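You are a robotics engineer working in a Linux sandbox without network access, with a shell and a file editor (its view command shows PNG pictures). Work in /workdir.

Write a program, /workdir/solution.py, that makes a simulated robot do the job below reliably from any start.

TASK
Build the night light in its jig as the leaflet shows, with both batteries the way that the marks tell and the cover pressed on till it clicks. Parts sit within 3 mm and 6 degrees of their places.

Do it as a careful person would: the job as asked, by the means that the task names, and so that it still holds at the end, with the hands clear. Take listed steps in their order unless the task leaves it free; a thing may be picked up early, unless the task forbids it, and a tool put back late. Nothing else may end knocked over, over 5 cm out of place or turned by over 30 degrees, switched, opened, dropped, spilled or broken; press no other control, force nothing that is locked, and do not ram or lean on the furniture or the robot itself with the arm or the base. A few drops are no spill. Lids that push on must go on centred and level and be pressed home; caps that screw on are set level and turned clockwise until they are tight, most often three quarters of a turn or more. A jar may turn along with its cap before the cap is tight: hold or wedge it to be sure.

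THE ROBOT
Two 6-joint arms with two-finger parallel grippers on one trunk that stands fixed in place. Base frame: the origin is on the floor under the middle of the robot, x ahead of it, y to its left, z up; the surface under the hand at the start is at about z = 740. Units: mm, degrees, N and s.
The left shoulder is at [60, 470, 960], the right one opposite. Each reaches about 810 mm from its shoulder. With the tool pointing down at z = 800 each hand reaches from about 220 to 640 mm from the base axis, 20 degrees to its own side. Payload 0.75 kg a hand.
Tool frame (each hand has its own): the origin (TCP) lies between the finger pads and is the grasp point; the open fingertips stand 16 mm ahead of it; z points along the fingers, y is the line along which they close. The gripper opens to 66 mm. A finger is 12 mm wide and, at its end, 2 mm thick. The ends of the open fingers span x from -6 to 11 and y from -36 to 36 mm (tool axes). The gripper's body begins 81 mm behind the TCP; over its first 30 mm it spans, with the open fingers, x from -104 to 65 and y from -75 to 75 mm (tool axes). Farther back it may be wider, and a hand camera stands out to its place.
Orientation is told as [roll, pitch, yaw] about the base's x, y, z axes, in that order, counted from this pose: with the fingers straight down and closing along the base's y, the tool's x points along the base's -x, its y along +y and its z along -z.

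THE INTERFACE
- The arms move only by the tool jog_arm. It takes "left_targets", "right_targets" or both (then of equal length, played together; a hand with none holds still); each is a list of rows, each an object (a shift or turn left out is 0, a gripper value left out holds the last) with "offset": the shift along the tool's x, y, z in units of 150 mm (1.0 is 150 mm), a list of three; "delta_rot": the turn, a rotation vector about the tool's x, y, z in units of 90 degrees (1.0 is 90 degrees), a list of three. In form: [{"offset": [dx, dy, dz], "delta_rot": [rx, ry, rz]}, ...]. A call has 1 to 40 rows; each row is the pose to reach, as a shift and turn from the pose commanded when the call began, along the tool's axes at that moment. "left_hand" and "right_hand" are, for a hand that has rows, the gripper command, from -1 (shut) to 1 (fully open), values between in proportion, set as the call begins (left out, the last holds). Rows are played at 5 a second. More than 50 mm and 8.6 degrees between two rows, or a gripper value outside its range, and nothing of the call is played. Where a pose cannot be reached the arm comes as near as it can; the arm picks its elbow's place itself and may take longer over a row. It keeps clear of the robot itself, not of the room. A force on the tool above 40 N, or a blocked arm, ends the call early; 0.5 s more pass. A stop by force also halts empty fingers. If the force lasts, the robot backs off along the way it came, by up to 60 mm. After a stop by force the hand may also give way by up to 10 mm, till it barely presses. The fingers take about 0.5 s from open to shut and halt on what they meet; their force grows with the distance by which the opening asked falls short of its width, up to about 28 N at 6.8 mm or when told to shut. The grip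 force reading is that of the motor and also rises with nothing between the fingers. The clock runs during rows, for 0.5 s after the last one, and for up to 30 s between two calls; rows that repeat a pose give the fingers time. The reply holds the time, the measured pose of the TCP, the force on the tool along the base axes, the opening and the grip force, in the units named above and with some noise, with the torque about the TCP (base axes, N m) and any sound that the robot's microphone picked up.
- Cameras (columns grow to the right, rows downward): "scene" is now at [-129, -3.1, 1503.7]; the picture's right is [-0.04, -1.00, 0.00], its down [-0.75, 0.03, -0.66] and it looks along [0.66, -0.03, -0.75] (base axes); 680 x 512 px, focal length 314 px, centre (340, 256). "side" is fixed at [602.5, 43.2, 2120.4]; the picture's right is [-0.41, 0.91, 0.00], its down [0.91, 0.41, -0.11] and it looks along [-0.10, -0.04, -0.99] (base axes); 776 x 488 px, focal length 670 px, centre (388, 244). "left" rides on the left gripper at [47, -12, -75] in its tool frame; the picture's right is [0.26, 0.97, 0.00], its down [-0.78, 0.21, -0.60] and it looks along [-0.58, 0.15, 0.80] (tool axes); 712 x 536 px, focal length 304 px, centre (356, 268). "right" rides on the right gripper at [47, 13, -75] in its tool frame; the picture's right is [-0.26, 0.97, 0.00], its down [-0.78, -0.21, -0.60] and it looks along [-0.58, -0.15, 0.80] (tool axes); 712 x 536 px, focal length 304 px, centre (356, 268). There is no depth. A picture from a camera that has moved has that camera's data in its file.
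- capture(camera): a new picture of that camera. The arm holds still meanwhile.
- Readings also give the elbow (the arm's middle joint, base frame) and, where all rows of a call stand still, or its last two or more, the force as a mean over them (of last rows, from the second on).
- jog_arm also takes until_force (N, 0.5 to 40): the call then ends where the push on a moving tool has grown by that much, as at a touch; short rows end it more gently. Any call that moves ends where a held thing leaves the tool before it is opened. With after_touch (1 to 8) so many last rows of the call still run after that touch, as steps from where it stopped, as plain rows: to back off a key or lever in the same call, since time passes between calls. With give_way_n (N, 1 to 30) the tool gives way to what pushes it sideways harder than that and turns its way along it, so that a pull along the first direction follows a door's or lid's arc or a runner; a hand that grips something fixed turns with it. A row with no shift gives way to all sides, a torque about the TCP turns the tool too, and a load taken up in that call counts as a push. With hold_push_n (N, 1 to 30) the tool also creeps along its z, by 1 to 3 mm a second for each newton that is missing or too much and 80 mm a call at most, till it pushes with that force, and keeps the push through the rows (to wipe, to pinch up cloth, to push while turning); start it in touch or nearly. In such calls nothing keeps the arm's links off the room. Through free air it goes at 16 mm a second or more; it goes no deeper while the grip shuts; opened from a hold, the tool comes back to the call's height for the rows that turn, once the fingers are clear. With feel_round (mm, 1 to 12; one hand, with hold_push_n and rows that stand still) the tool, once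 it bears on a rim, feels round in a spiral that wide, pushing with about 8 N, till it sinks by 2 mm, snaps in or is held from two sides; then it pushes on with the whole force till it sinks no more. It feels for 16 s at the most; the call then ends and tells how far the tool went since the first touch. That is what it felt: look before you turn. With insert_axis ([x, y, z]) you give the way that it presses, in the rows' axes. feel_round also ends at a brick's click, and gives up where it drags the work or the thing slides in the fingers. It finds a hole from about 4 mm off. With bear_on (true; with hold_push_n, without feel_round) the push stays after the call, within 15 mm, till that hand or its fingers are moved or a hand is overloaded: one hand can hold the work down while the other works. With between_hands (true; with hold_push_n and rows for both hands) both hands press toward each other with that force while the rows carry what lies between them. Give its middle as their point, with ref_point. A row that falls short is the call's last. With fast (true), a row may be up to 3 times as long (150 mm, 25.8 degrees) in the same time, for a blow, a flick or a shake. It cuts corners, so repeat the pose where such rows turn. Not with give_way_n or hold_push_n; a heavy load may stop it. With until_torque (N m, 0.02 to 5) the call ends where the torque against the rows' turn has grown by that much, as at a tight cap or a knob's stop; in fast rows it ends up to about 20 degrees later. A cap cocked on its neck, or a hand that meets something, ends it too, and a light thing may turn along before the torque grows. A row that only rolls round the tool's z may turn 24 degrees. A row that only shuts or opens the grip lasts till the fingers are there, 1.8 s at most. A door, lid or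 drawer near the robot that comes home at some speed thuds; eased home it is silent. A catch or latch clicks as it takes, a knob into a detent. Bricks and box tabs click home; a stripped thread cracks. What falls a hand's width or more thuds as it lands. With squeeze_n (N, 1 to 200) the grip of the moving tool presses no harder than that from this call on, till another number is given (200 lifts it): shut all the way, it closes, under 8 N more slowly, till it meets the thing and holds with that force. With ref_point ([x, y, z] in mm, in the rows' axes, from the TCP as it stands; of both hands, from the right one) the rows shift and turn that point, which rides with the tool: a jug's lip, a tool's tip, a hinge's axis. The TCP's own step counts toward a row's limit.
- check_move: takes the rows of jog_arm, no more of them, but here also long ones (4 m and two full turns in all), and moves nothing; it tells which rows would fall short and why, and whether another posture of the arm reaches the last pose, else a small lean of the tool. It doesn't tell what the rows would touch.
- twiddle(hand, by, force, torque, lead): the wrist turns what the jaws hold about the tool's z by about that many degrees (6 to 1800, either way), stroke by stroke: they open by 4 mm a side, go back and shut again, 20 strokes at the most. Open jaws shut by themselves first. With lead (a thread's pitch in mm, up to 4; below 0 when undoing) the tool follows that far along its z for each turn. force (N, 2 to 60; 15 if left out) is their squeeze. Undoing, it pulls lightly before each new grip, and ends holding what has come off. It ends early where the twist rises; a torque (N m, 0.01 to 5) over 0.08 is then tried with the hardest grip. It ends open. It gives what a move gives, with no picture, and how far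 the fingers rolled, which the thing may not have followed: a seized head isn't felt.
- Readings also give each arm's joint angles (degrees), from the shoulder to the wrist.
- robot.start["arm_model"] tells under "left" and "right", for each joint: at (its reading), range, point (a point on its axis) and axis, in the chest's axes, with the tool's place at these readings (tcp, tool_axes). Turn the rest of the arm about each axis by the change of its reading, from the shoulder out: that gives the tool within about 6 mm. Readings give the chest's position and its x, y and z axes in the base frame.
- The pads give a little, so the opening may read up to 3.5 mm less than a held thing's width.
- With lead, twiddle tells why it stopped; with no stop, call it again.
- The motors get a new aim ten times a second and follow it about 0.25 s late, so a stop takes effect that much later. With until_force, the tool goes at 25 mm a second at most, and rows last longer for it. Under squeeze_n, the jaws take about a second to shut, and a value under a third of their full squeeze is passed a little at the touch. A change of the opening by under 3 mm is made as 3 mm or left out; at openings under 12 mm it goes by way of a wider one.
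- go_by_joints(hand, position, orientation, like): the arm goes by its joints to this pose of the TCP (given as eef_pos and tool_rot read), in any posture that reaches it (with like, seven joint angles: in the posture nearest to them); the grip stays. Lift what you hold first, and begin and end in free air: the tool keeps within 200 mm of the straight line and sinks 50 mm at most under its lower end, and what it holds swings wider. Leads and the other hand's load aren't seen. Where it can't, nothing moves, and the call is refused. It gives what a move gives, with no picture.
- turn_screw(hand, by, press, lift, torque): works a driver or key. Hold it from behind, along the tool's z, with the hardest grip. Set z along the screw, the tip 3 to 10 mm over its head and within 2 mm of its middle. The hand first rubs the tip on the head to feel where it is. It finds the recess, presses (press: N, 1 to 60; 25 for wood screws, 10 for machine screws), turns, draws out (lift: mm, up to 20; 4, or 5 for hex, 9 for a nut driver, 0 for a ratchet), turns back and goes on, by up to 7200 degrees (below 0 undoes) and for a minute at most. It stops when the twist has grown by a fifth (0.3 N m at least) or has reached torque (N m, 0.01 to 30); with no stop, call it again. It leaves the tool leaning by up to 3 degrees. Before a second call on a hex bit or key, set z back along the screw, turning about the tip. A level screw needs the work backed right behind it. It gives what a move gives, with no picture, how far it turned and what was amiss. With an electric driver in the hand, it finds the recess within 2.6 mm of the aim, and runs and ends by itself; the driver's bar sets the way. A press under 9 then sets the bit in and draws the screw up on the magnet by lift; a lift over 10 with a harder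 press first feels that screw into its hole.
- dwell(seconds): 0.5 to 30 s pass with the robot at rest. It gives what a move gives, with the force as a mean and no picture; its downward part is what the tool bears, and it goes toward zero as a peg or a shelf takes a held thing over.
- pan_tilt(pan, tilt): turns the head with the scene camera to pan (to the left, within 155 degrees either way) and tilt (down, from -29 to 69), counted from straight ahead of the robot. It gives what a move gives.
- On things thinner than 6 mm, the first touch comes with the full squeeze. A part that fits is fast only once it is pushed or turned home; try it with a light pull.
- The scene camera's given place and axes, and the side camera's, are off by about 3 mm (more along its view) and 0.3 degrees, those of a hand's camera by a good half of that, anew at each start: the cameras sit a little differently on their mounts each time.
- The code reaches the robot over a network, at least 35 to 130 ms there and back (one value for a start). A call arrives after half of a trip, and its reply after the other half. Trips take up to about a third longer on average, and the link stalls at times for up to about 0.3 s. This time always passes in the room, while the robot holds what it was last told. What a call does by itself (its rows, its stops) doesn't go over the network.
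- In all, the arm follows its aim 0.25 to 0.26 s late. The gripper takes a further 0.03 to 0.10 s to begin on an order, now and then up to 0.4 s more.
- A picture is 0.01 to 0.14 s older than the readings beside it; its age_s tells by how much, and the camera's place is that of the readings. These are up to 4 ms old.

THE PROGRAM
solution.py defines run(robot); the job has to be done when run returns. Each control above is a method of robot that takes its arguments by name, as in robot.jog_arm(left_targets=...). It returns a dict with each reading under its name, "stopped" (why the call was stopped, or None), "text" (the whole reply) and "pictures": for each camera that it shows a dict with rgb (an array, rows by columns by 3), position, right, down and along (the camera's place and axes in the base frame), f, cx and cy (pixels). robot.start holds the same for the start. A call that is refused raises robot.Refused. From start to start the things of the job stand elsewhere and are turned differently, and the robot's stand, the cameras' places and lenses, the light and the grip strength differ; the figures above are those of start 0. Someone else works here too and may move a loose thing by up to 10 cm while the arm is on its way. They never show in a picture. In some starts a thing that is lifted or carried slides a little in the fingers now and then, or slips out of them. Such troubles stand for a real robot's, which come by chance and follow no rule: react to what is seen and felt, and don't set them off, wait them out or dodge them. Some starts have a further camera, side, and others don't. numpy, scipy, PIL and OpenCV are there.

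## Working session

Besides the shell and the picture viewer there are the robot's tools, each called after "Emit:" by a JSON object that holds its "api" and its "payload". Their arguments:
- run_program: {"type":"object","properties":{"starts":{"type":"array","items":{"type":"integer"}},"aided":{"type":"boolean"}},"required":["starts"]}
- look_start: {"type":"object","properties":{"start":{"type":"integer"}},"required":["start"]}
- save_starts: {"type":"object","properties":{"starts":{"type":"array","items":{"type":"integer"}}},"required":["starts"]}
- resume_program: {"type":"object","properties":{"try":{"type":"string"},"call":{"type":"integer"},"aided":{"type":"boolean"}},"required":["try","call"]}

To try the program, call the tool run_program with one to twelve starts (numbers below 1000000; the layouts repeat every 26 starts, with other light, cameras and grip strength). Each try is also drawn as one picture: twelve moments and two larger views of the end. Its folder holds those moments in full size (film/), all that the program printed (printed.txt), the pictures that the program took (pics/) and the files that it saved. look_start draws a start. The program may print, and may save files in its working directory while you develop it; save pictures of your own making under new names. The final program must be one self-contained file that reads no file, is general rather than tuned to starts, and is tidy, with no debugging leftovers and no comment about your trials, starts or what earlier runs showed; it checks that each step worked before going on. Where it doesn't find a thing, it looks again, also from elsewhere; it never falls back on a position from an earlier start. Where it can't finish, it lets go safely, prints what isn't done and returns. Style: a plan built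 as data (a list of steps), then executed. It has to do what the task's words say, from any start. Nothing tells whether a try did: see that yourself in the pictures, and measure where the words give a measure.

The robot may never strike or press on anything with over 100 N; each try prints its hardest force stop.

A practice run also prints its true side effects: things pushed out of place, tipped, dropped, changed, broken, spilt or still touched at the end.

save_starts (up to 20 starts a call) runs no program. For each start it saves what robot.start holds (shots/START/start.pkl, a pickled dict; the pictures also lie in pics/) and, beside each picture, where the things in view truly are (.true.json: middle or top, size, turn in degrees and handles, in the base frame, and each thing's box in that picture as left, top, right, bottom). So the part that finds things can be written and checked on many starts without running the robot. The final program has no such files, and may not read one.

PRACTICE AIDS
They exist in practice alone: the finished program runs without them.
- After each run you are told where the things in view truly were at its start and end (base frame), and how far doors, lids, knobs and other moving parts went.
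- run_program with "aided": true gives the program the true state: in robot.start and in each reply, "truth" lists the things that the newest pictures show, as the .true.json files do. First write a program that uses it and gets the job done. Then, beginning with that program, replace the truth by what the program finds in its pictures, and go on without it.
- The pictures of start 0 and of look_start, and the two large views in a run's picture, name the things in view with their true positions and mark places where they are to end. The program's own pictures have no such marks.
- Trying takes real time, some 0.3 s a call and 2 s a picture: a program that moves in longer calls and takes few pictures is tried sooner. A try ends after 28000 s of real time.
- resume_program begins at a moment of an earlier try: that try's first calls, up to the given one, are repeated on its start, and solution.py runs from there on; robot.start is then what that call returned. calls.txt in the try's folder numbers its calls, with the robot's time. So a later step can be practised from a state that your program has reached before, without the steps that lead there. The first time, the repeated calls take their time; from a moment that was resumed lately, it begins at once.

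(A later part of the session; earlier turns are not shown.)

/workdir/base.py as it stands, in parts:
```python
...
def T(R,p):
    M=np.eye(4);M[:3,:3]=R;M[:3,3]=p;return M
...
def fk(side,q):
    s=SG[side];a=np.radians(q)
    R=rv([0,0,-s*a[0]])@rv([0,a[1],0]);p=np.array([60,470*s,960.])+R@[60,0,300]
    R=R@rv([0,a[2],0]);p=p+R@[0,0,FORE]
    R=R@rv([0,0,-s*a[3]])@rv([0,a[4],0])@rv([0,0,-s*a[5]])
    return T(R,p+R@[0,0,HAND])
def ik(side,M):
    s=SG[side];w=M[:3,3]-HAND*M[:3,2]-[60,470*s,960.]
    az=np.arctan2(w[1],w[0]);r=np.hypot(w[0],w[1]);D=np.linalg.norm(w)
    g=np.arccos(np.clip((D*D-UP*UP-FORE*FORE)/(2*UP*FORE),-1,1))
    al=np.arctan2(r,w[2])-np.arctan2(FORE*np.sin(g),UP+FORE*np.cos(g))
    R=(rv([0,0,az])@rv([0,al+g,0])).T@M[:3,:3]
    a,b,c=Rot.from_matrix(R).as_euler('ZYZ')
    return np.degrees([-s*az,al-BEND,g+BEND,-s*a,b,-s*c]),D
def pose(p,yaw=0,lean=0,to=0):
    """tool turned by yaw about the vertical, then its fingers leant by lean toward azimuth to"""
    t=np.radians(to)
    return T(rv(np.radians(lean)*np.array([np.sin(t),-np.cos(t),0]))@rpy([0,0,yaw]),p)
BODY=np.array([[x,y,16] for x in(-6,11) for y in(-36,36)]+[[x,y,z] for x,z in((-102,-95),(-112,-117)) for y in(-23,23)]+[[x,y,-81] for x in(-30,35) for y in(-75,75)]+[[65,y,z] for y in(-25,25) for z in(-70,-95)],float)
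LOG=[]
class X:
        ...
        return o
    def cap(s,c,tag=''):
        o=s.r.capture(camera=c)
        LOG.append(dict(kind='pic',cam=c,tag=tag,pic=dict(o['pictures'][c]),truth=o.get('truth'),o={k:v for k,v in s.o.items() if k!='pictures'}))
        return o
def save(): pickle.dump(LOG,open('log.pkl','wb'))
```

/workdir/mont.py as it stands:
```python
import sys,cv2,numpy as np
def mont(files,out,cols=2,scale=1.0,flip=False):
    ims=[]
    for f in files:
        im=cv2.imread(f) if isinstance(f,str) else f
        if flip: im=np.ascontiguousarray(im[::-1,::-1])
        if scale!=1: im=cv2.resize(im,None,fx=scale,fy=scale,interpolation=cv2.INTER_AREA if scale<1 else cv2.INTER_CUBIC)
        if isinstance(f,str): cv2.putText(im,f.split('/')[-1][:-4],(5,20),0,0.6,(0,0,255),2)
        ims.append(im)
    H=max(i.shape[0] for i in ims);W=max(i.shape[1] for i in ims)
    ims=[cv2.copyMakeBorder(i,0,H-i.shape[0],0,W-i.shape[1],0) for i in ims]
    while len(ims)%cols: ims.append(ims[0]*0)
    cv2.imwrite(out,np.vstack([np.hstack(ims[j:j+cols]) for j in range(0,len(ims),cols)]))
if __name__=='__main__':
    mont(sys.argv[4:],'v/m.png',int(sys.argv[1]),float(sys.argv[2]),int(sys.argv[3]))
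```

```bash
cd /workdir; cat runs/*_start3/printed.txt | cut -c1-170 | head -40; ls runs
```

```text
 left [ 330.  420. 1000.] D 364 err [-0.3 -1.8 -2.8] dq [ 0.11  0.21  0.24  0.4  -0.45 -0.09] [6.0, -2.2, 2.4] 65.9 None 
 right [ 400. -120.  950.] D 524 err [0.2 4.6 2.6] dq [ 0.27  0.46 -1.18  0.3   0.32  0.27] [1.8, 3.2, 1.9] 65.9 None 
jig0 right [ 470. -100.  850.] D 560 err [-0.9  0.9  0.5] dq [ 0.04  0.18 -0.37  0.4   0.39  0.04] [-10.7, -9.3, 0.5] 65.9 None 
jig1 right [ 500. -100.  830.] D 553 err [2.  0.6 4.5] dq [-0.29 -0.25 -0.44  0.71  0.03 -0.87] [0.9, 1.3, 2.5] 65.9 None 
jig2 right [ 540. -100.  830.] D 558 err [-1.4 -1.1  1.7] dq [-0.   -0.2  -0.02  0.11  0.6   0.22] [-5.9, -4.0, 2.1] 65.9 None 
jig3 right [ 560. -100.  820.] D 556 err [-0.4  1.6  6.3] dq [ 0.03 -0.47 -0.31  0.48  0.52  0.17] [1.0, 1.2, 3.1] 65.9 None 
jig4 right [560. -60. 810.] D 547 err [1.3 1.6 4.7] dq [-0.03 -0.03 -0.87  0.56  0.69 -0.42] [2.0, 1.3, 2.4] 65.9 None 
jig5 right [ 550. -140.  810.] D 558 err [-0.3  3.4  0.6] dq [ 0.02  0.65 -1.28  0.74  0.86 -0.08] [-13.1, -7.2, 2.4] 65.9 None 
jig6 right [ 500. -100.  790.] D 479 err [-3.8  7.3 -0.5] dq [ 0.76  0.44 -0.77  0.74  0.32 -0.64] [4.9, 5.2, -0.5] 65.9 None 
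jig7 right [ 480. -100.  785.] D 439 err [ 2.2 -1.1 -3.7] dq [-0.29  0.66 -0.78  1.01 -0.21 -1.17] [4.5, 5.7, -3.8] 65.9 None 
jig8 right [490. -50. 790.] D 460 err [-2.1  0.5  2.1] dq [ 0.18 -0.32  0.32 -0.35  0.12  0.69] [-5.5, -4.9, 4.2] 65.9 None 
jig9 right [ 520. -120.  830.] D 531 err [-2.   0.4 -0.2] dq [ 0.09 -0.11  0.33  0.35 -0.11  0.17] [-8.6, -6.6, 1.3] 65.9 None 
jig10 right [ 540. -120.  830.] D 564 err [-3.1  3.   0.4] dq [ 0.25 -0.02 -0.01  0.5   0.29  0.16] [-8.8, -5.1, 1.0] 65.9 None 
jig11 right [ 540. -140.  815.] D 551 err [ -3.2   2.1 -11.9] dq [ 0.25  1.45 -0.45  0.29 -0.01  0.17] [12.5, 9.1, -3.6] 65.9 None 
jig12 right [ 540. -100.  820.] D 548 err [-2.4  2.7 -5.5] dq [ 0.25  0.85 -0.64  0.09  0.32  0.19] [4.4, 4.3, -1.4] 65.9 None 
jig13 right [ 540. -150.  805.] D 512 err [ 1.1  2.  -3.7] dq [ 0.07  1.08 -1.23 -0.12  0.46  0.56] [8.9, 3.1, -2.0] 65.9 None 
jig14 right [540. -50. 820.] D 553 err [-2.6 -0.3  1.9] dq [ 0.01 -0.39  0.42  0.38  0.27 -0.44] [-11.5, -8.1, 1.6] 65.9 None 
jig15 right [ 520. -100.  850.] D 562 err [-3.   1.4 -2.1] dq [ 0.16  0.21 -0.02  0.46  0.22 -0.56] [-8.8, -6.7, 0.7] 65.9 None 
jig16 right [ 520. -100.  850.] D 549 err [ -2.2   2.3 -10.1] dq [ 0.16  1.73 -1.39  0.33  0.93 -0.52] [12.7, 10.2, -2.1] 65.9 None 
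jig17 right [ 535. -110.  830.] D 551 err [-0.9  3.1  4.5] dq [ 0.2  -0.23 -0.32  0.25  0.23 -0.08] [-4.5, -3.1, 2.4] 65.9 None 
jig18 right [ 535. -110.  815.] D 529 err [0.6 4.8 5. ] dq [ 0.3   0.14 -1.07  0.07  0.57  0.66] [1.7, 1.3, 1.8] 65.9 None 
jig19 right [ 540. -150.  815.] D 525 err [-1.2 -0.5 -9. ] dq [-0.16  1.27 -0.67  0.72  0.36 -0.23] [8.5, 4.7, -3.9] 65.9 None 
jig20 right [ 540. -170.  830.] D 570 err [-0.5 -0.9  1.6] dq [-0.31 -0.13 -0.    0.6   0.33 -0.41] [-12.6, -9.2, 0.4] 65.9 None 
jig21 right [ 520. -100.  850.] D 528 err [ -0.4  -0.5 -10.1] dq [-0.2   1.39 -0.69  0.93  0.32 -0.84] [11.8, 7.9, -3.3] 65.9 None 
rack0 right [ 450. -250.  950.] D 486 err [ 0.4  2.7 -6.4] dq [-0.03  0.98 -0.17  0.7  -0.41 -0.13] [9.0, 6.0, 0.5] 65.9 None 
rack1 right [ 430. -350.  900.] D 381 err [-0.5  3.3 -2.5] dq [ 0.11  0.8  -0.58  0.98  0.43 -0.14] [8.9, 4.2, -1.1] 65.9 None 
rack2 right [ 420. -350.  800.] D 250 err [3.1 1.9 4.5] dq [-0.44 -0.72 -0.54 -0.39 -1.01  0.52] [1.3, 1.5, 3.7] 65.9 None 
rack3 right [ 440. -320.  860.] D 358 err [-16.4 -14.1 -39.4] dq [   4.45    0.23   17.38 -141.44  -30.56  165.71] [0.7, 2.7, -0.8] 65.9 None 
rack4 right [ 500. -300.  900.] D 492 err [-75.9 -33.7 -79. ] dq [ 1.8000e-01 -1.5170e+01  5.3250e+01 -1.1810e+02 -6.8670e+01  1.8648e+02] [-0.3, 2.3, -2.1] 65.9 None 
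rack5 right [ 485. -330.  850.] D 456 err [-59.    6.7 -77.9] dq [   5.17   -4.51   41.91 -165.4   -47.61  238.77] [-3.3, -0.9, 3.4] 65.9 None 
 right [ 400. -330.  950.] D 414 err [ -52.6   71.2 -101.3] dq [ 22.12  -1.96  35.51 -72.   -54.25 158.02] [4.3, 3.1, -3.4] 65.9 None 
 right [ 330. -330.  850.] D 400 err [ 22.5 103.3 -29.3] dq [ 19.27 -10.95  28.41 -83.31 -77.83 133.68] [-5.7, -2.6, 2.6] 65.9 None 
 right [ 330. -330.  850.] D 400 err [ 23.4 103.7 -29.7] dq [ 19.17 -10.75  28.31 -83.21 -77.93 133.58] [-4.4, -2.0, 2.8] 65.9 None 
 right [ 330. -330.  850.] D 400 err [ 23.6 103.8 -30.2] dq [ 19.17 -10.65  28.21 -83.01 -77.93 133.38] [-4.0, -3.5, 2.8] 49.9 None 
 right [ 330. -330.  850.] D 400 err [ 23.9 103.8 -30. ] dq [ 19.07 -10.65  28.21 -83.21 -78.03 133.58] [-2.2, -1.2, 1.9] 33.0 None 
 right [ 330. -330.  850.] D 400 err [ 24.2 103.3 -29.8] dq [ 19.07 -10.65  28.11 -83.01 -77.83 133.18] [-2.0, -2.0, 2.1] 17.0 None 
 right [ 330. -330.  850.] D 400 err [ 24.2 104.3 -29.9] dq [ 19.07 -10.65  28.11 -83.21 -78.13 133.58] [-1.9, -0.9, 1.7] 0.0 None 
 right [ 330. -420. 1000.] D 364 err [  -3.6  182.1 -169.4] dq [ 36.51  20.51  25.14 -92.1  -66.85 164.91] [4.7, 4.0, -3.9] 65.9 None 
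 left [420. 200. 950.] D 488 err [-2.6  1.4  0.4] dq [ 0.03 -0.54  0.79  0.1  -0.24 -0.17] [-7.0, 5.6, -2.0] 65.9 None 
tray0 left [480. 160. 850.] D 530 err [-2.9 -1.4 -0.4] dq [ 0.27  0.11 -0.03  0.1   0.32  0.17] [-9.9, 5.8, 0.7] 65.9 None 
003_start0
004_start3
```

```bash
cd /workdir; cat > lg.py <<'E'
import pickle,cv2,numpy as np
from mont import mont
def pics(run):
    return [e for e in pickle.load(open(f'runs/{run}/log.pkl','rb')) if e['kind']=='pic']
def show(P,cols=2,scale=1,flip=True,out='v/m.png'):
    ims=[]
    for e in P:
        im=e['pic']['rgb'][:,:,::-1]
        im=np.ascontiguousarray(im[::-1,::-1] if flip else im)
        cv2.putText(im,e['tag'],(5,25),0,0.8,(0,0,255),2);ims.append(im)
    mont(ims,out,cols,scale)
E
python3 -c "
from lg import *
P=[e for e in pics('004_start3') if e['cam']=='right' and e['tag'].startswith('jig')]
show(P[:20],4,0.6)
"
```

```text
(no output)
```

View /workdir/v/m.png

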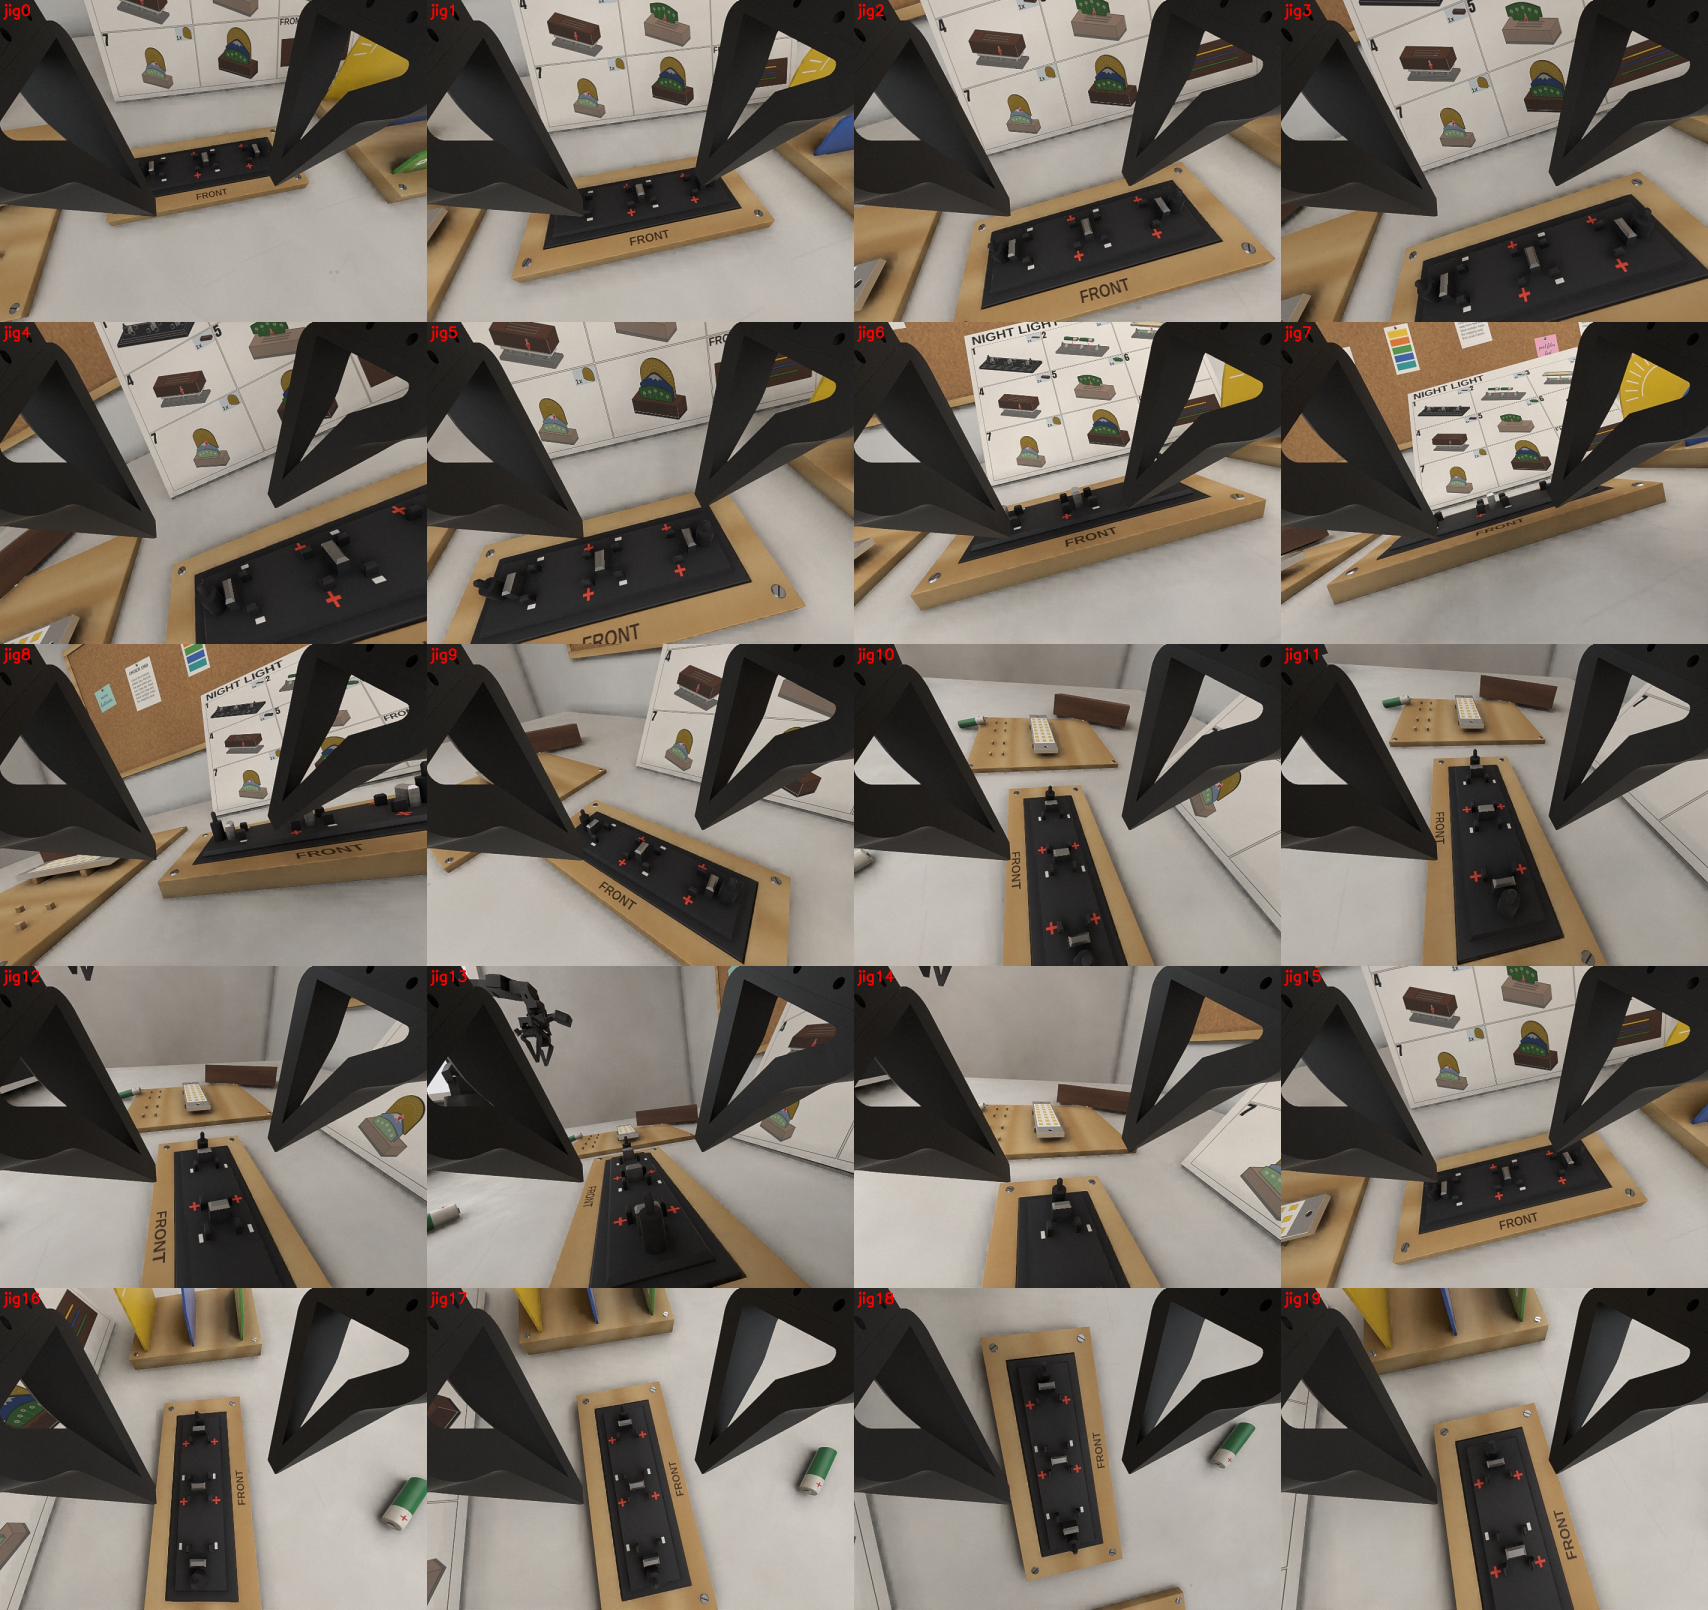

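```bash
cd /workdir; python3 -c "
from lg import *
P={e['tag']:e for e in pics('004_start3') if e['cam']=='right'}
def crop(t,x0,y0,x1,y1,s,g=0.5):
    im=P[t]['pic']['rgb'][::-1,::-1,::-1][y0:y1,x0:x1]
    im=(255*np.clip((im/255.)**g*1.15,0,1)).astype(np.uint8)
    return cv2.resize(im,None,fx=s,fy=s,interpolation=cv2.INTER_CUBIC)
mont([crop('jig8',280,200,712,400,3.5),crop('jig4',280,270,712,536,3.5)],'v/m.png',1)
"
```

```text
(no output)
```

View /workdir/v/m.png

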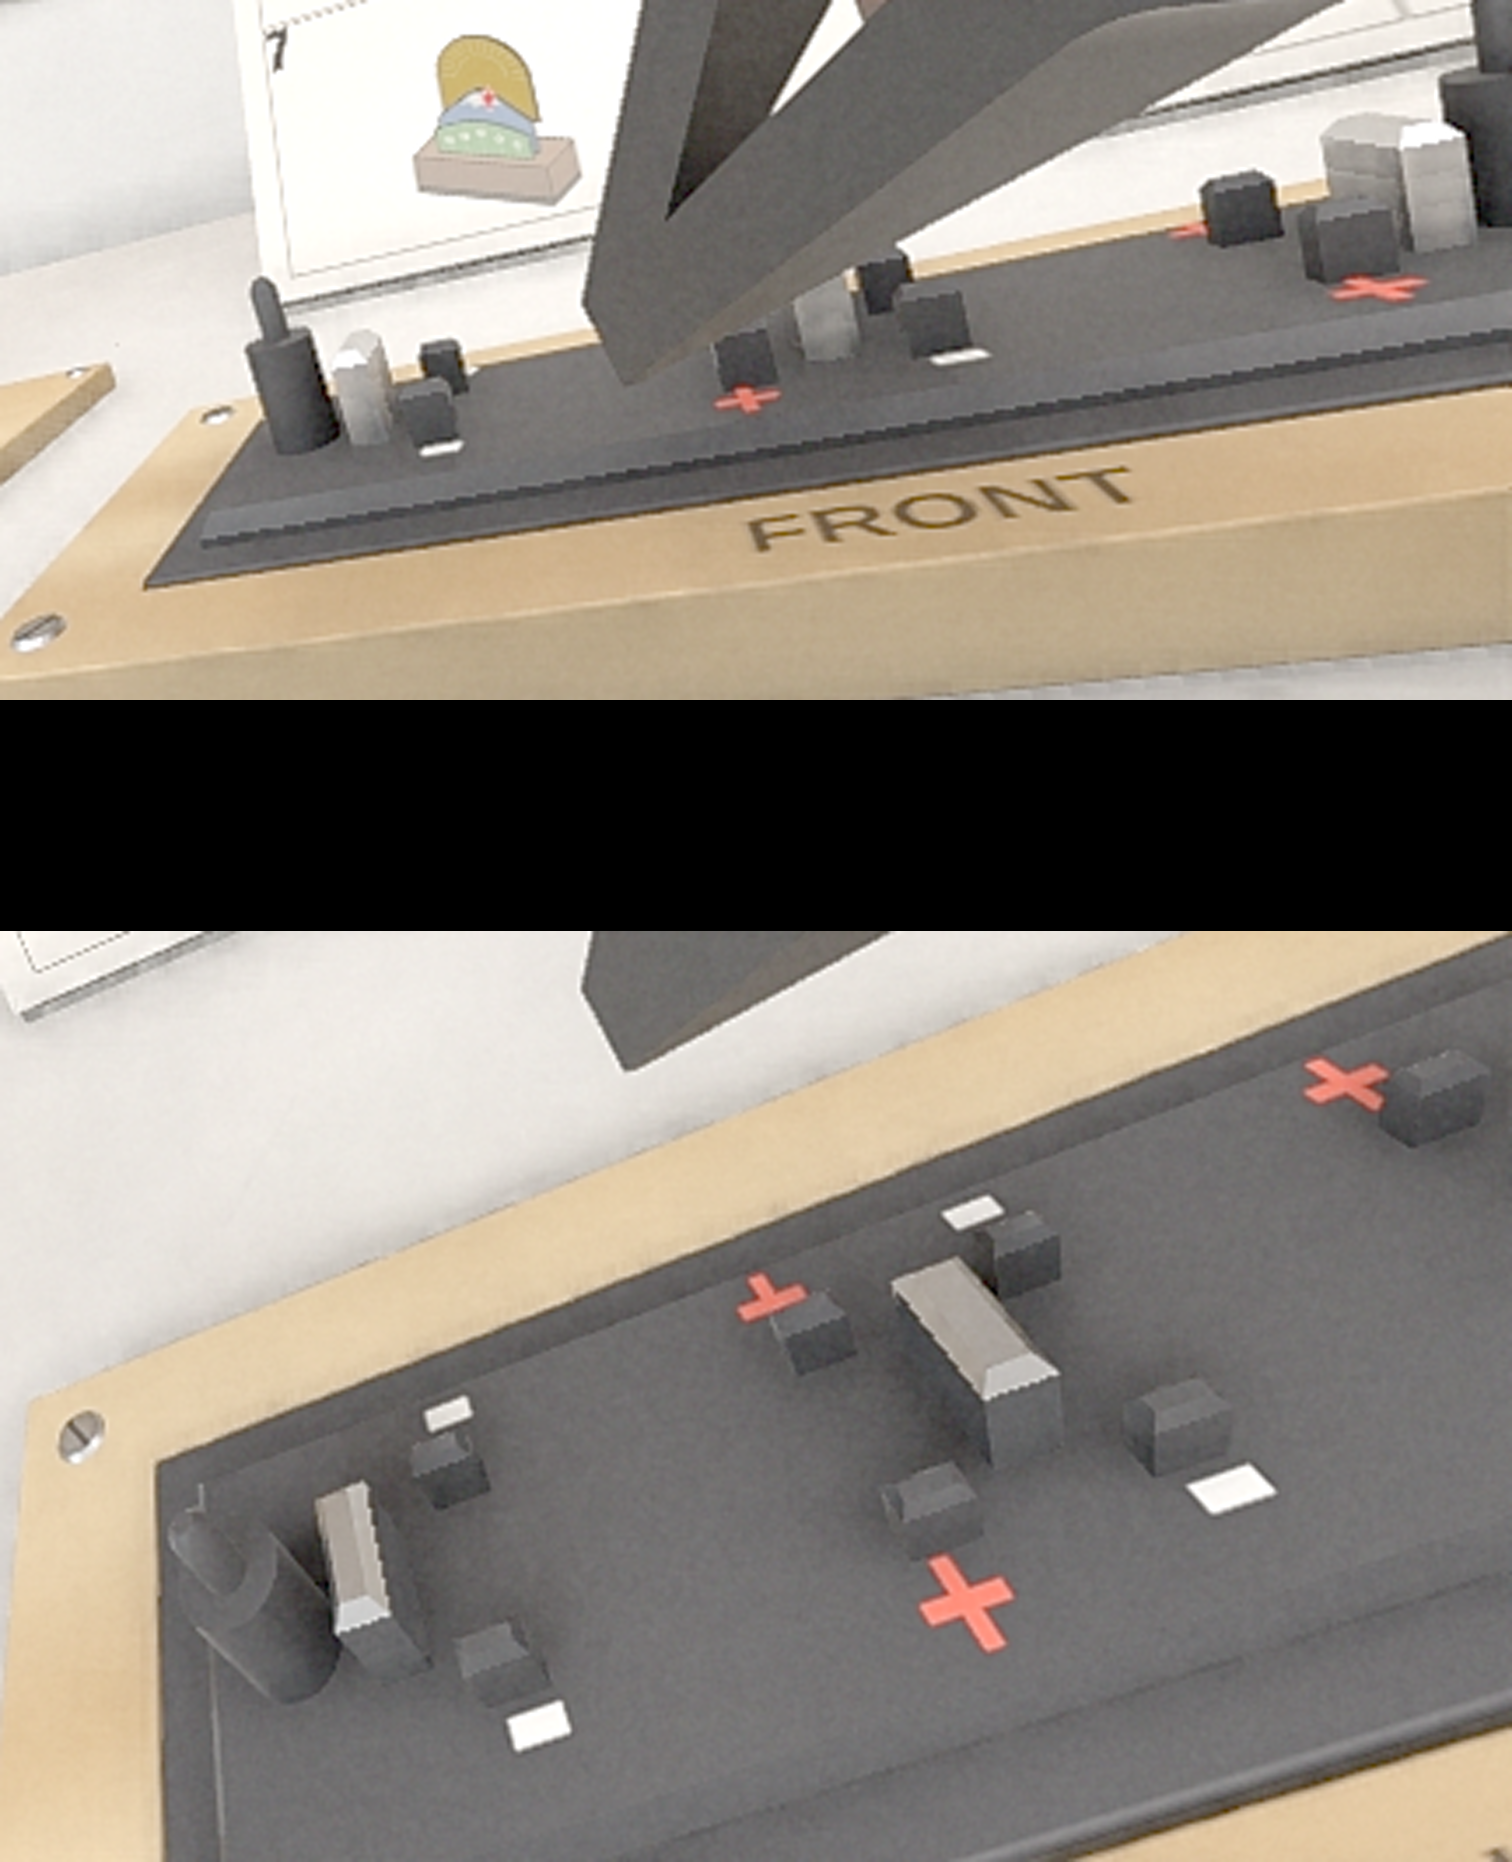

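```bash
cd /workdir; python3 -c "
from lg import *
A=pics('004_start3')
P=[e for e in A if e['cam']=='left' and e['tag'] in('tray1','tray2','tray3','tray4','tray5','tray6','tray8','tray10','tray11')]+[e for e in A if e['tag']=='fing'][1:4]
show(P,4,0.6)
"
```

```text
(no output)
```

View /workdir/v/m.png

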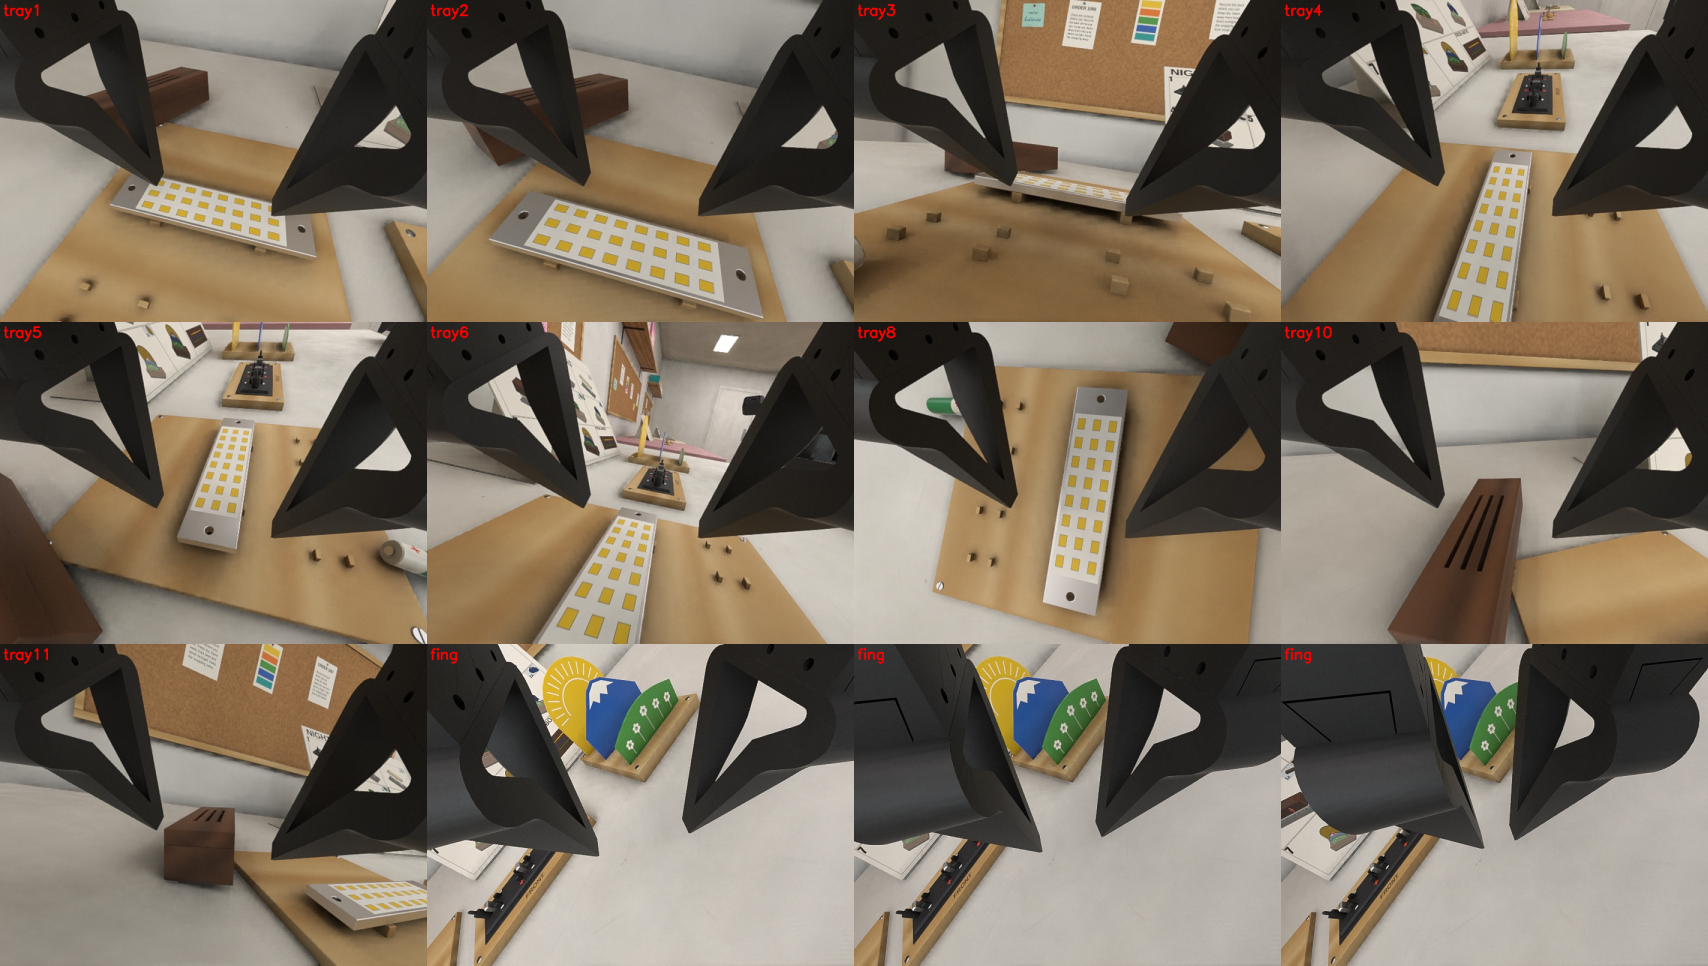

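```bash
cd /workdir; python3 - <<'E'
s=open('base.py').read()
s=s.replace("    def cap(s,c,tag=''):","""    def go(s,h,M,hold=1,grip=None,tag='',**kw):
        A=s.cmd[h];qa,_=ik(h,A);qb,D=ik(h,M)
        n=1
        while True:
            Ms=[fk(h,qa+(qb-qa)*k/n) for k in range(n+1)]
            if all(np.linalg.norm(a[:3,3]-b[:3,3])<30 and Rot.from_matrix(a[:3,:3].T@b[:3,:3]).magnitude()<np.radians(7.5) for a,b in zip(Ms,Ms[1:])) and np.abs(qb-qa).max()/n<8: break
            n+=1
        Ms=Ms[1:]+[Ms[-1]]*hold
        if grip is not None: kw[h+'_hand']=grip
        for i in range(0,len(Ms),40):
            rows=[]
            for P in Ms[i:i+40]:
                E=np.linalg.inv(s.cmd[h])@P
                rows.append({'offset':list(E[:3,3]/150),'delta_rot':list(Rot.from_matrix(E[:3,:3]).as_rotvec(degrees=True)/90)})
            s.o=o=s.r.jog_arm(**{h+'_targets':rows},**kw);s.cmd[h]=P
        q=np.delete(o[h+'_joint angles'],2)
        LOG.append(dict(kind='move',h=h,cmd=M,tag=tag,o={k:v for k,v in o.items() if k!='pictures'}))
        if np.abs(q-qb).max()>3 or o['stopped']: print(tag,h,np.round(M[:3,3]),'D %.0f'%D,'err',np.round(o[h+'_eef_pos']-M[:3,3],1),'dq',np.round(q-qb,2),o[h+'_ft_force'],o[h+'_finger_gap'],o['stopped'],o['text'].split('t: ')[0][:200])
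        return o
    def cap(s,c,tag=''):""")
open('base.py','w').write(s)
E
cat > ex3.py <<'E'
RK=[((400,-250,920),0,0,0),((420,-250,850),0,25,0),((420,-250,790),0,40,0),((440,-230,860),45,15,45),((440,-270,860),-45,15,-30),((500,-250,900),90,0,0),((485,-250,850),90,0,0),((550,-250,885),90,10,60),((615,-250,915),90,25,45),((615,-250,915),-90,25,45),((550,-250,885),-90,10,60),((485,-250,850),-90,0,0),((485,-200,850),-90,30,90),((520,-130,830),-90,30,90)]
JR=[((520,-60,830),-90,40,70),((540,-30,825),-90,45,70),((540,-30,825),-45,40,45),((530,-20,830),0,35,45),((540,-20,825),45,35,45),((540,-30,825),90,42,70),((480,-80,880),90,20,45),((480,-80,880),0,20,45),((480,-80,880),-90,20,45)]
JL=[((p[0],-p[1],p[2]),-a,b,-c) for p,a,b,c in JR]
CV=[((300,59,850),-9,0,0),((326,59,830),-9,0,0),((345,59,830),-9,-25,-9),((326,59,840),40,0,0),((326,59,840),81,0,0),((326,90,800),-99,35,-99),((326,59,840),-99,0,0),((326,59,850),-55,0,0)]
BT=[((608,252,800),-92,15,-30),((608,252,790),0,20,-20),((690,266,790),-26,40,-18),((690,266,800),-70,40,-18)]
def run(robot):
    x=X(robot)
    x.go('left',pose([330,420,1000]))
    x.go('right',pose([380,-300,980]))
    for i,v in enumerate(RK):
        x.go('right',pose(*v),tag='rack%d'%i);x.cap('right','rack%d'%i)
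    for i,v in enumerate(JR):
        x.go('right',pose(*v),tag='jr%d'%i);x.cap('right','jr%d'%i)
    x.go('right',pose([400,-300,980]))
    x.go('right',pose([340,-420,820],0,-25,0))
    for g in(1,.5,0,-.3,-.6,-.9,-1):
        x.go('right',x.cmd['right'],grip=g,hold=6);x.cap('right','fing')
    x.go('right',pose([330,-420,1000]),grip=1)
    x.go('left',pose([420,200,950]))
    for i,v in enumerate(JL):
        x.go('left',pose(*v),tag='jl%d'%i);x.cap('left','jl%d'%i)
    x.go('left',pose([400,100,920]))
    for i,v in enumerate(CV):
        x.go('left',pose(*v),tag='cov%d'%i);x.cap('left','cov%d'%i)
    x.go('left',pose([450,200,900]))
    for i,v in enumerate(BT):
        x.go('left',pose(*v),tag='bat%d'%i);x.cap('left','bat%d'%i)
    x.go('left',pose([450,300,900]))
    x.go('left',pose([340,420,820],0,-25,0))
    for g in(1,.5,0,-.3,-.6,-.9,-1):
        x.go('left',x.cmd['left'],grip=g,hold=6);x.cap('left','fing')
    x.go('left',pose([400,200,930]),grip=0)
    for i,(a,b) in enumerate([(90,0),(0,0),(-90,0)]):
        x.go('left',pose([400,70,900],a,30,-90))
        x.go('right',pose([400,-90,900],90,40,90));x.cap('right','other%d'%i)
    save()
E
cat base.py ex3.py > solution.py; python3 - <<'E'
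from solution import *
for h,L in(('right',RK+JR+[((340,-420,820),0,-25,0),((400,-90,900),90,40,90)]),('left',CV+BT+[((400,70,900),a,30,-90) for a in(90,0,-90)])):
  for v in L:
    M=pose(*v);q,D=ik(h,M)
    B=BODY@M[:3,:3].T+M[:3,3]
    if D>590 or abs(q[3])>80 or q[4]<22 or abs(q[5])>170 or q[4]>120 or B[:,2].min()<775: print(v,np.round(q),round(D),'tipz %.0f bodyz %.0f maxx %.0f'%(B[:4,2].min(),B[4:,2].min(),B[:,0].max()),np.round(B[4:8].mean(0)))
E
```

```text
((420, -250, 790), 0, 40, 0) [ 44.  25. 128. -97.  26. 134.] 320 tipz 771 bodyz 802 maxx 437 [ 434. -250.  940.]
((540, -30, 825), -45, 40, 45) [42. 47. 72.  5. 21. 83.] 523 tipz 790 bodyz 839 maxx 581 [ 567. -154.  906.]
((608, 252, 800), -92, 15, -30) [ 21.  48.  65.   3.  51. -73.] 540 tipz 775 bodyz 854 maxx 665 [579. 160. 915.]
((608, 252, 790), 0, 20, -20) [22. 47. 72. -1. 41. 23.] 522 tipz 767 bodyz 832 maxx 677 [675. 266. 924.]
((690, 266, 790), -26, 40, -18) [18. 53. 68.  0. 20. -8.] 534 tipz 768 bodyz 800 maxx 719 [698. 248. 939.]
((690, 266, 800), -70, 40, -18) [ 18.  52.  68.   0.  21. -52.] 534 tipz 765 bodyz 810 maxx 729 [647. 191. 924.]
```

```bash
cd /workdir; sed -i 's/((326,90,800),-99/((326,110,812),-99/; s/((420,-250,790),0,40,0)/((420,-250,795),0,35,0)/; s/((690,266,790),-26/((690,266,797),-26/; s/((608,252,790),0/((608,252,797),0/' ex3.py; cat base.py ex3.py > solution.py
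```

```text
(no output)
```

Emit:
{"api": "run_program", "payload": {"starts": [23], "aided": true}}

```text
start 23: the program ran to its end; ended at 200 s after 136 calls; force stops 1, the hardest at 49 N; side effects: none; picture: runs/005_start23/film.png
truly, at the start (base frame, mm): light bar middle [550.0, 260.0, 759.0], turned -90.0 degrees; meadow pane middle [485.0, -250.0, 776.0], turned -90.0 degrees; mountain pane middle [550.0, -250.0, 795.0], turned -90.0 degrees; sun pane middle [615.0, -250.0, 814.0], turned -90.0 degrees; battery middle [692.0, 266.0, 747.0], turned 154.0 degrees; battery middle [608.0, 252.0, 755.0], turned 88.0 degrees; wooden cover middle [326.0, 59.0, 761.0], turned 171.0 degrees; night light chassis middle [540.0, 0.0, 764.0], turned -90.0 degrees
truly, at the end (base frame, mm): light bar middle [550.0, 260.0, 759.0], turned -90.0 degrees; meadow pane middle [485.0, -250.0, 776.0], turned -90.0 degrees; mountain pane middle [550.0, -250.0, 795.0], turned -90.0 degrees; sun pane middle [621.0, -251.0, 814.0], turned -90.0 degrees; battery middle [692.0, 266.0, 747.0], turned 154.0 degrees; battery middle [608.0, 252.0, 755.0], turned 88.0 degrees; wooden cover middle [326.0, 59.0, 761.0], turned 171.0 degrees; night light chassis middle [540.0, 0.0, 764.0], turned -90.0 degrees; leaflet middle [821.0, -92.0, 873.0], turned -73.0 degrees
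 10.95   1.82 -13.55] [9.7, 6.1, -4.0] 66.0 None 
jr3 right [530. -20. 830.] D 537 err [ 83.2 -12.3  61.8] dq [ -6.39   3.65 -14.91   6.7    1.34  -9.61] [-3.4, -3.0, -2.9] 66.0 None 
jr4 right [540. -20. 825.] D 544 err [80.  -4.8 75.6] dq [ -5.66   3.63 -16.98   6.06   2.7   -8.99] [-15.7, -9.7, 0.2] 66.0 None 
jr5 right [540. -30. 825.] D 536 err [81.9 -3.3 78.7] dq [ -5.2    5.18 -20.58   1.59   6.01  -2.27] [-7.4, -2.9, 2.6] 66.0 None 
jr6 right [480. -80. 880.] D 516 err [ 78.9 -14.   48.3] dq [-6.69  1.98 -9.86  3.53 -2.64 -8.25] [12.7, 8.9, -1.5] 66.0 None 
jr7 right [480. -80. 880.] D 516 err [ 75.6 -15.6  45.9] dq [-6.59  1.58 -8.96  3.63 -2.64 -8.15] [4.6, 3.2, -3.1] 66.0 None 
jr8 right [480. -80. 880.] D 516 err [ 75.2 -15.5  46.6] dq [-6.59  1.58 -8.96  3.63 -2.54 -8.55] [0.6, -0.4, -4.1] 66.0 None 
 right [ 400. -300.  980.] D 439 err [ 61.5 -19.4  11.2] dq [-8.27  1.97 -3.95  5.1  -8.42 -9.17] [8.6, 4.1, 0.8] 66.0 None 
 right [ 340. -420.  820.] D 370 err [88.4  5.9 -2.7] dq [ -3.91   6.6  -13.83   6.15  -2.51  -8.56] [-2.3, 1.4, 2.5] 66.0 None 
 right [ 340. -420.  820.] D 370 err [87.8  5.8 -3.4] dq [ -3.91   6.7  -13.83   6.15  -2.31  -8.66] [-3.6, 0.0, 2.6] 66.0 None 
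 right [ 340. -420.  820.] D 370 err [86.9  5.5 -3.2] dq [ -3.91   6.8  -13.83   6.15  -2.11  -8.66] [-3.8, -0.2, 1.9] 49.9 None 
 right [ 340. -420.  820.] D 370 err [87.8  5.5 -3.8] dq [ -3.91   6.8  -13.83   6.15  -2.51  -8.66] [0.3, 0.5, 0.5] 33.0 None 
 right [ 340. -420.  820.] D 370 err [87.3  5.4 -3.8] dq [ -3.91   6.8  -13.83   6.15  -2.31  -8.66] [-3.7, 0.2, 2.4] 22.9 None 
 right [ 340. -420.  820.] D 370 err [86.7  5.3 -3.6] dq [ -4.01   6.8  -13.83   6.15  -2.11  -8.66] [-3.7, 0.6, 1.9] 13.0 None 
 right [ 340. -420.  820.] D 370 err [87.2  5.2 -3.9] dq [ -4.01   6.9  -13.83   6.15  -2.31  -8.66] [-0.7, 0.2, 1.5] 3.9 None 
 right [ 340. -420.  820.] D 370 err [87.8  5.1 -4.3] dq [ -4.01   6.9  -13.73   6.15  -2.61  -8.66] [3.0, 0.6, 1.2] 0.0 None 
 right [ 330. -420. 1000.] D 364 err [ 60.7 -21.1 -14.2] dq [-10.29   5.91  -2.16   9.   -12.25 -13.39] [7.2, 1.0, 1.1] 65.8 None 
 right [400. -90. 900.] D 433 err [ 72.3 -18.4  44.8] dq [ -7.51   1.24  -7.57   6.13   2.25 -11.25] [-7.1, -5.2, 1.4] 65.8 None 
 right [400. -90. 900.] D 433 err [ 72.8 -17.6  45.2] dq [ -7.51   1.24  -7.67   6.13   2.25 -11.25] [-5.9, -4.4, 1.6] 65.8 None 
 right [400. -90. 900.] D 433 err [ 73.1 -17.1  45.4] dq [ -7.51   1.34  -7.77   6.13   2.25 -11.25] [-5.1, -2.8, 2.0] 65.8 None
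```

```bash
cd /workdir; python3 -c "
from lg import *
A=pics('005_start23')
P=[e for e in A if e['tag'] in('rack1','rack2','rack3','rack5','rack8','rack12','cov0','cov2','cov4','cov5','bat0','bat1','other0','other1','other2')]+[e for e in A if e['tag']=='fing'][3:4]
show(P,4,0.6)
"
```

```text
(no output)
```

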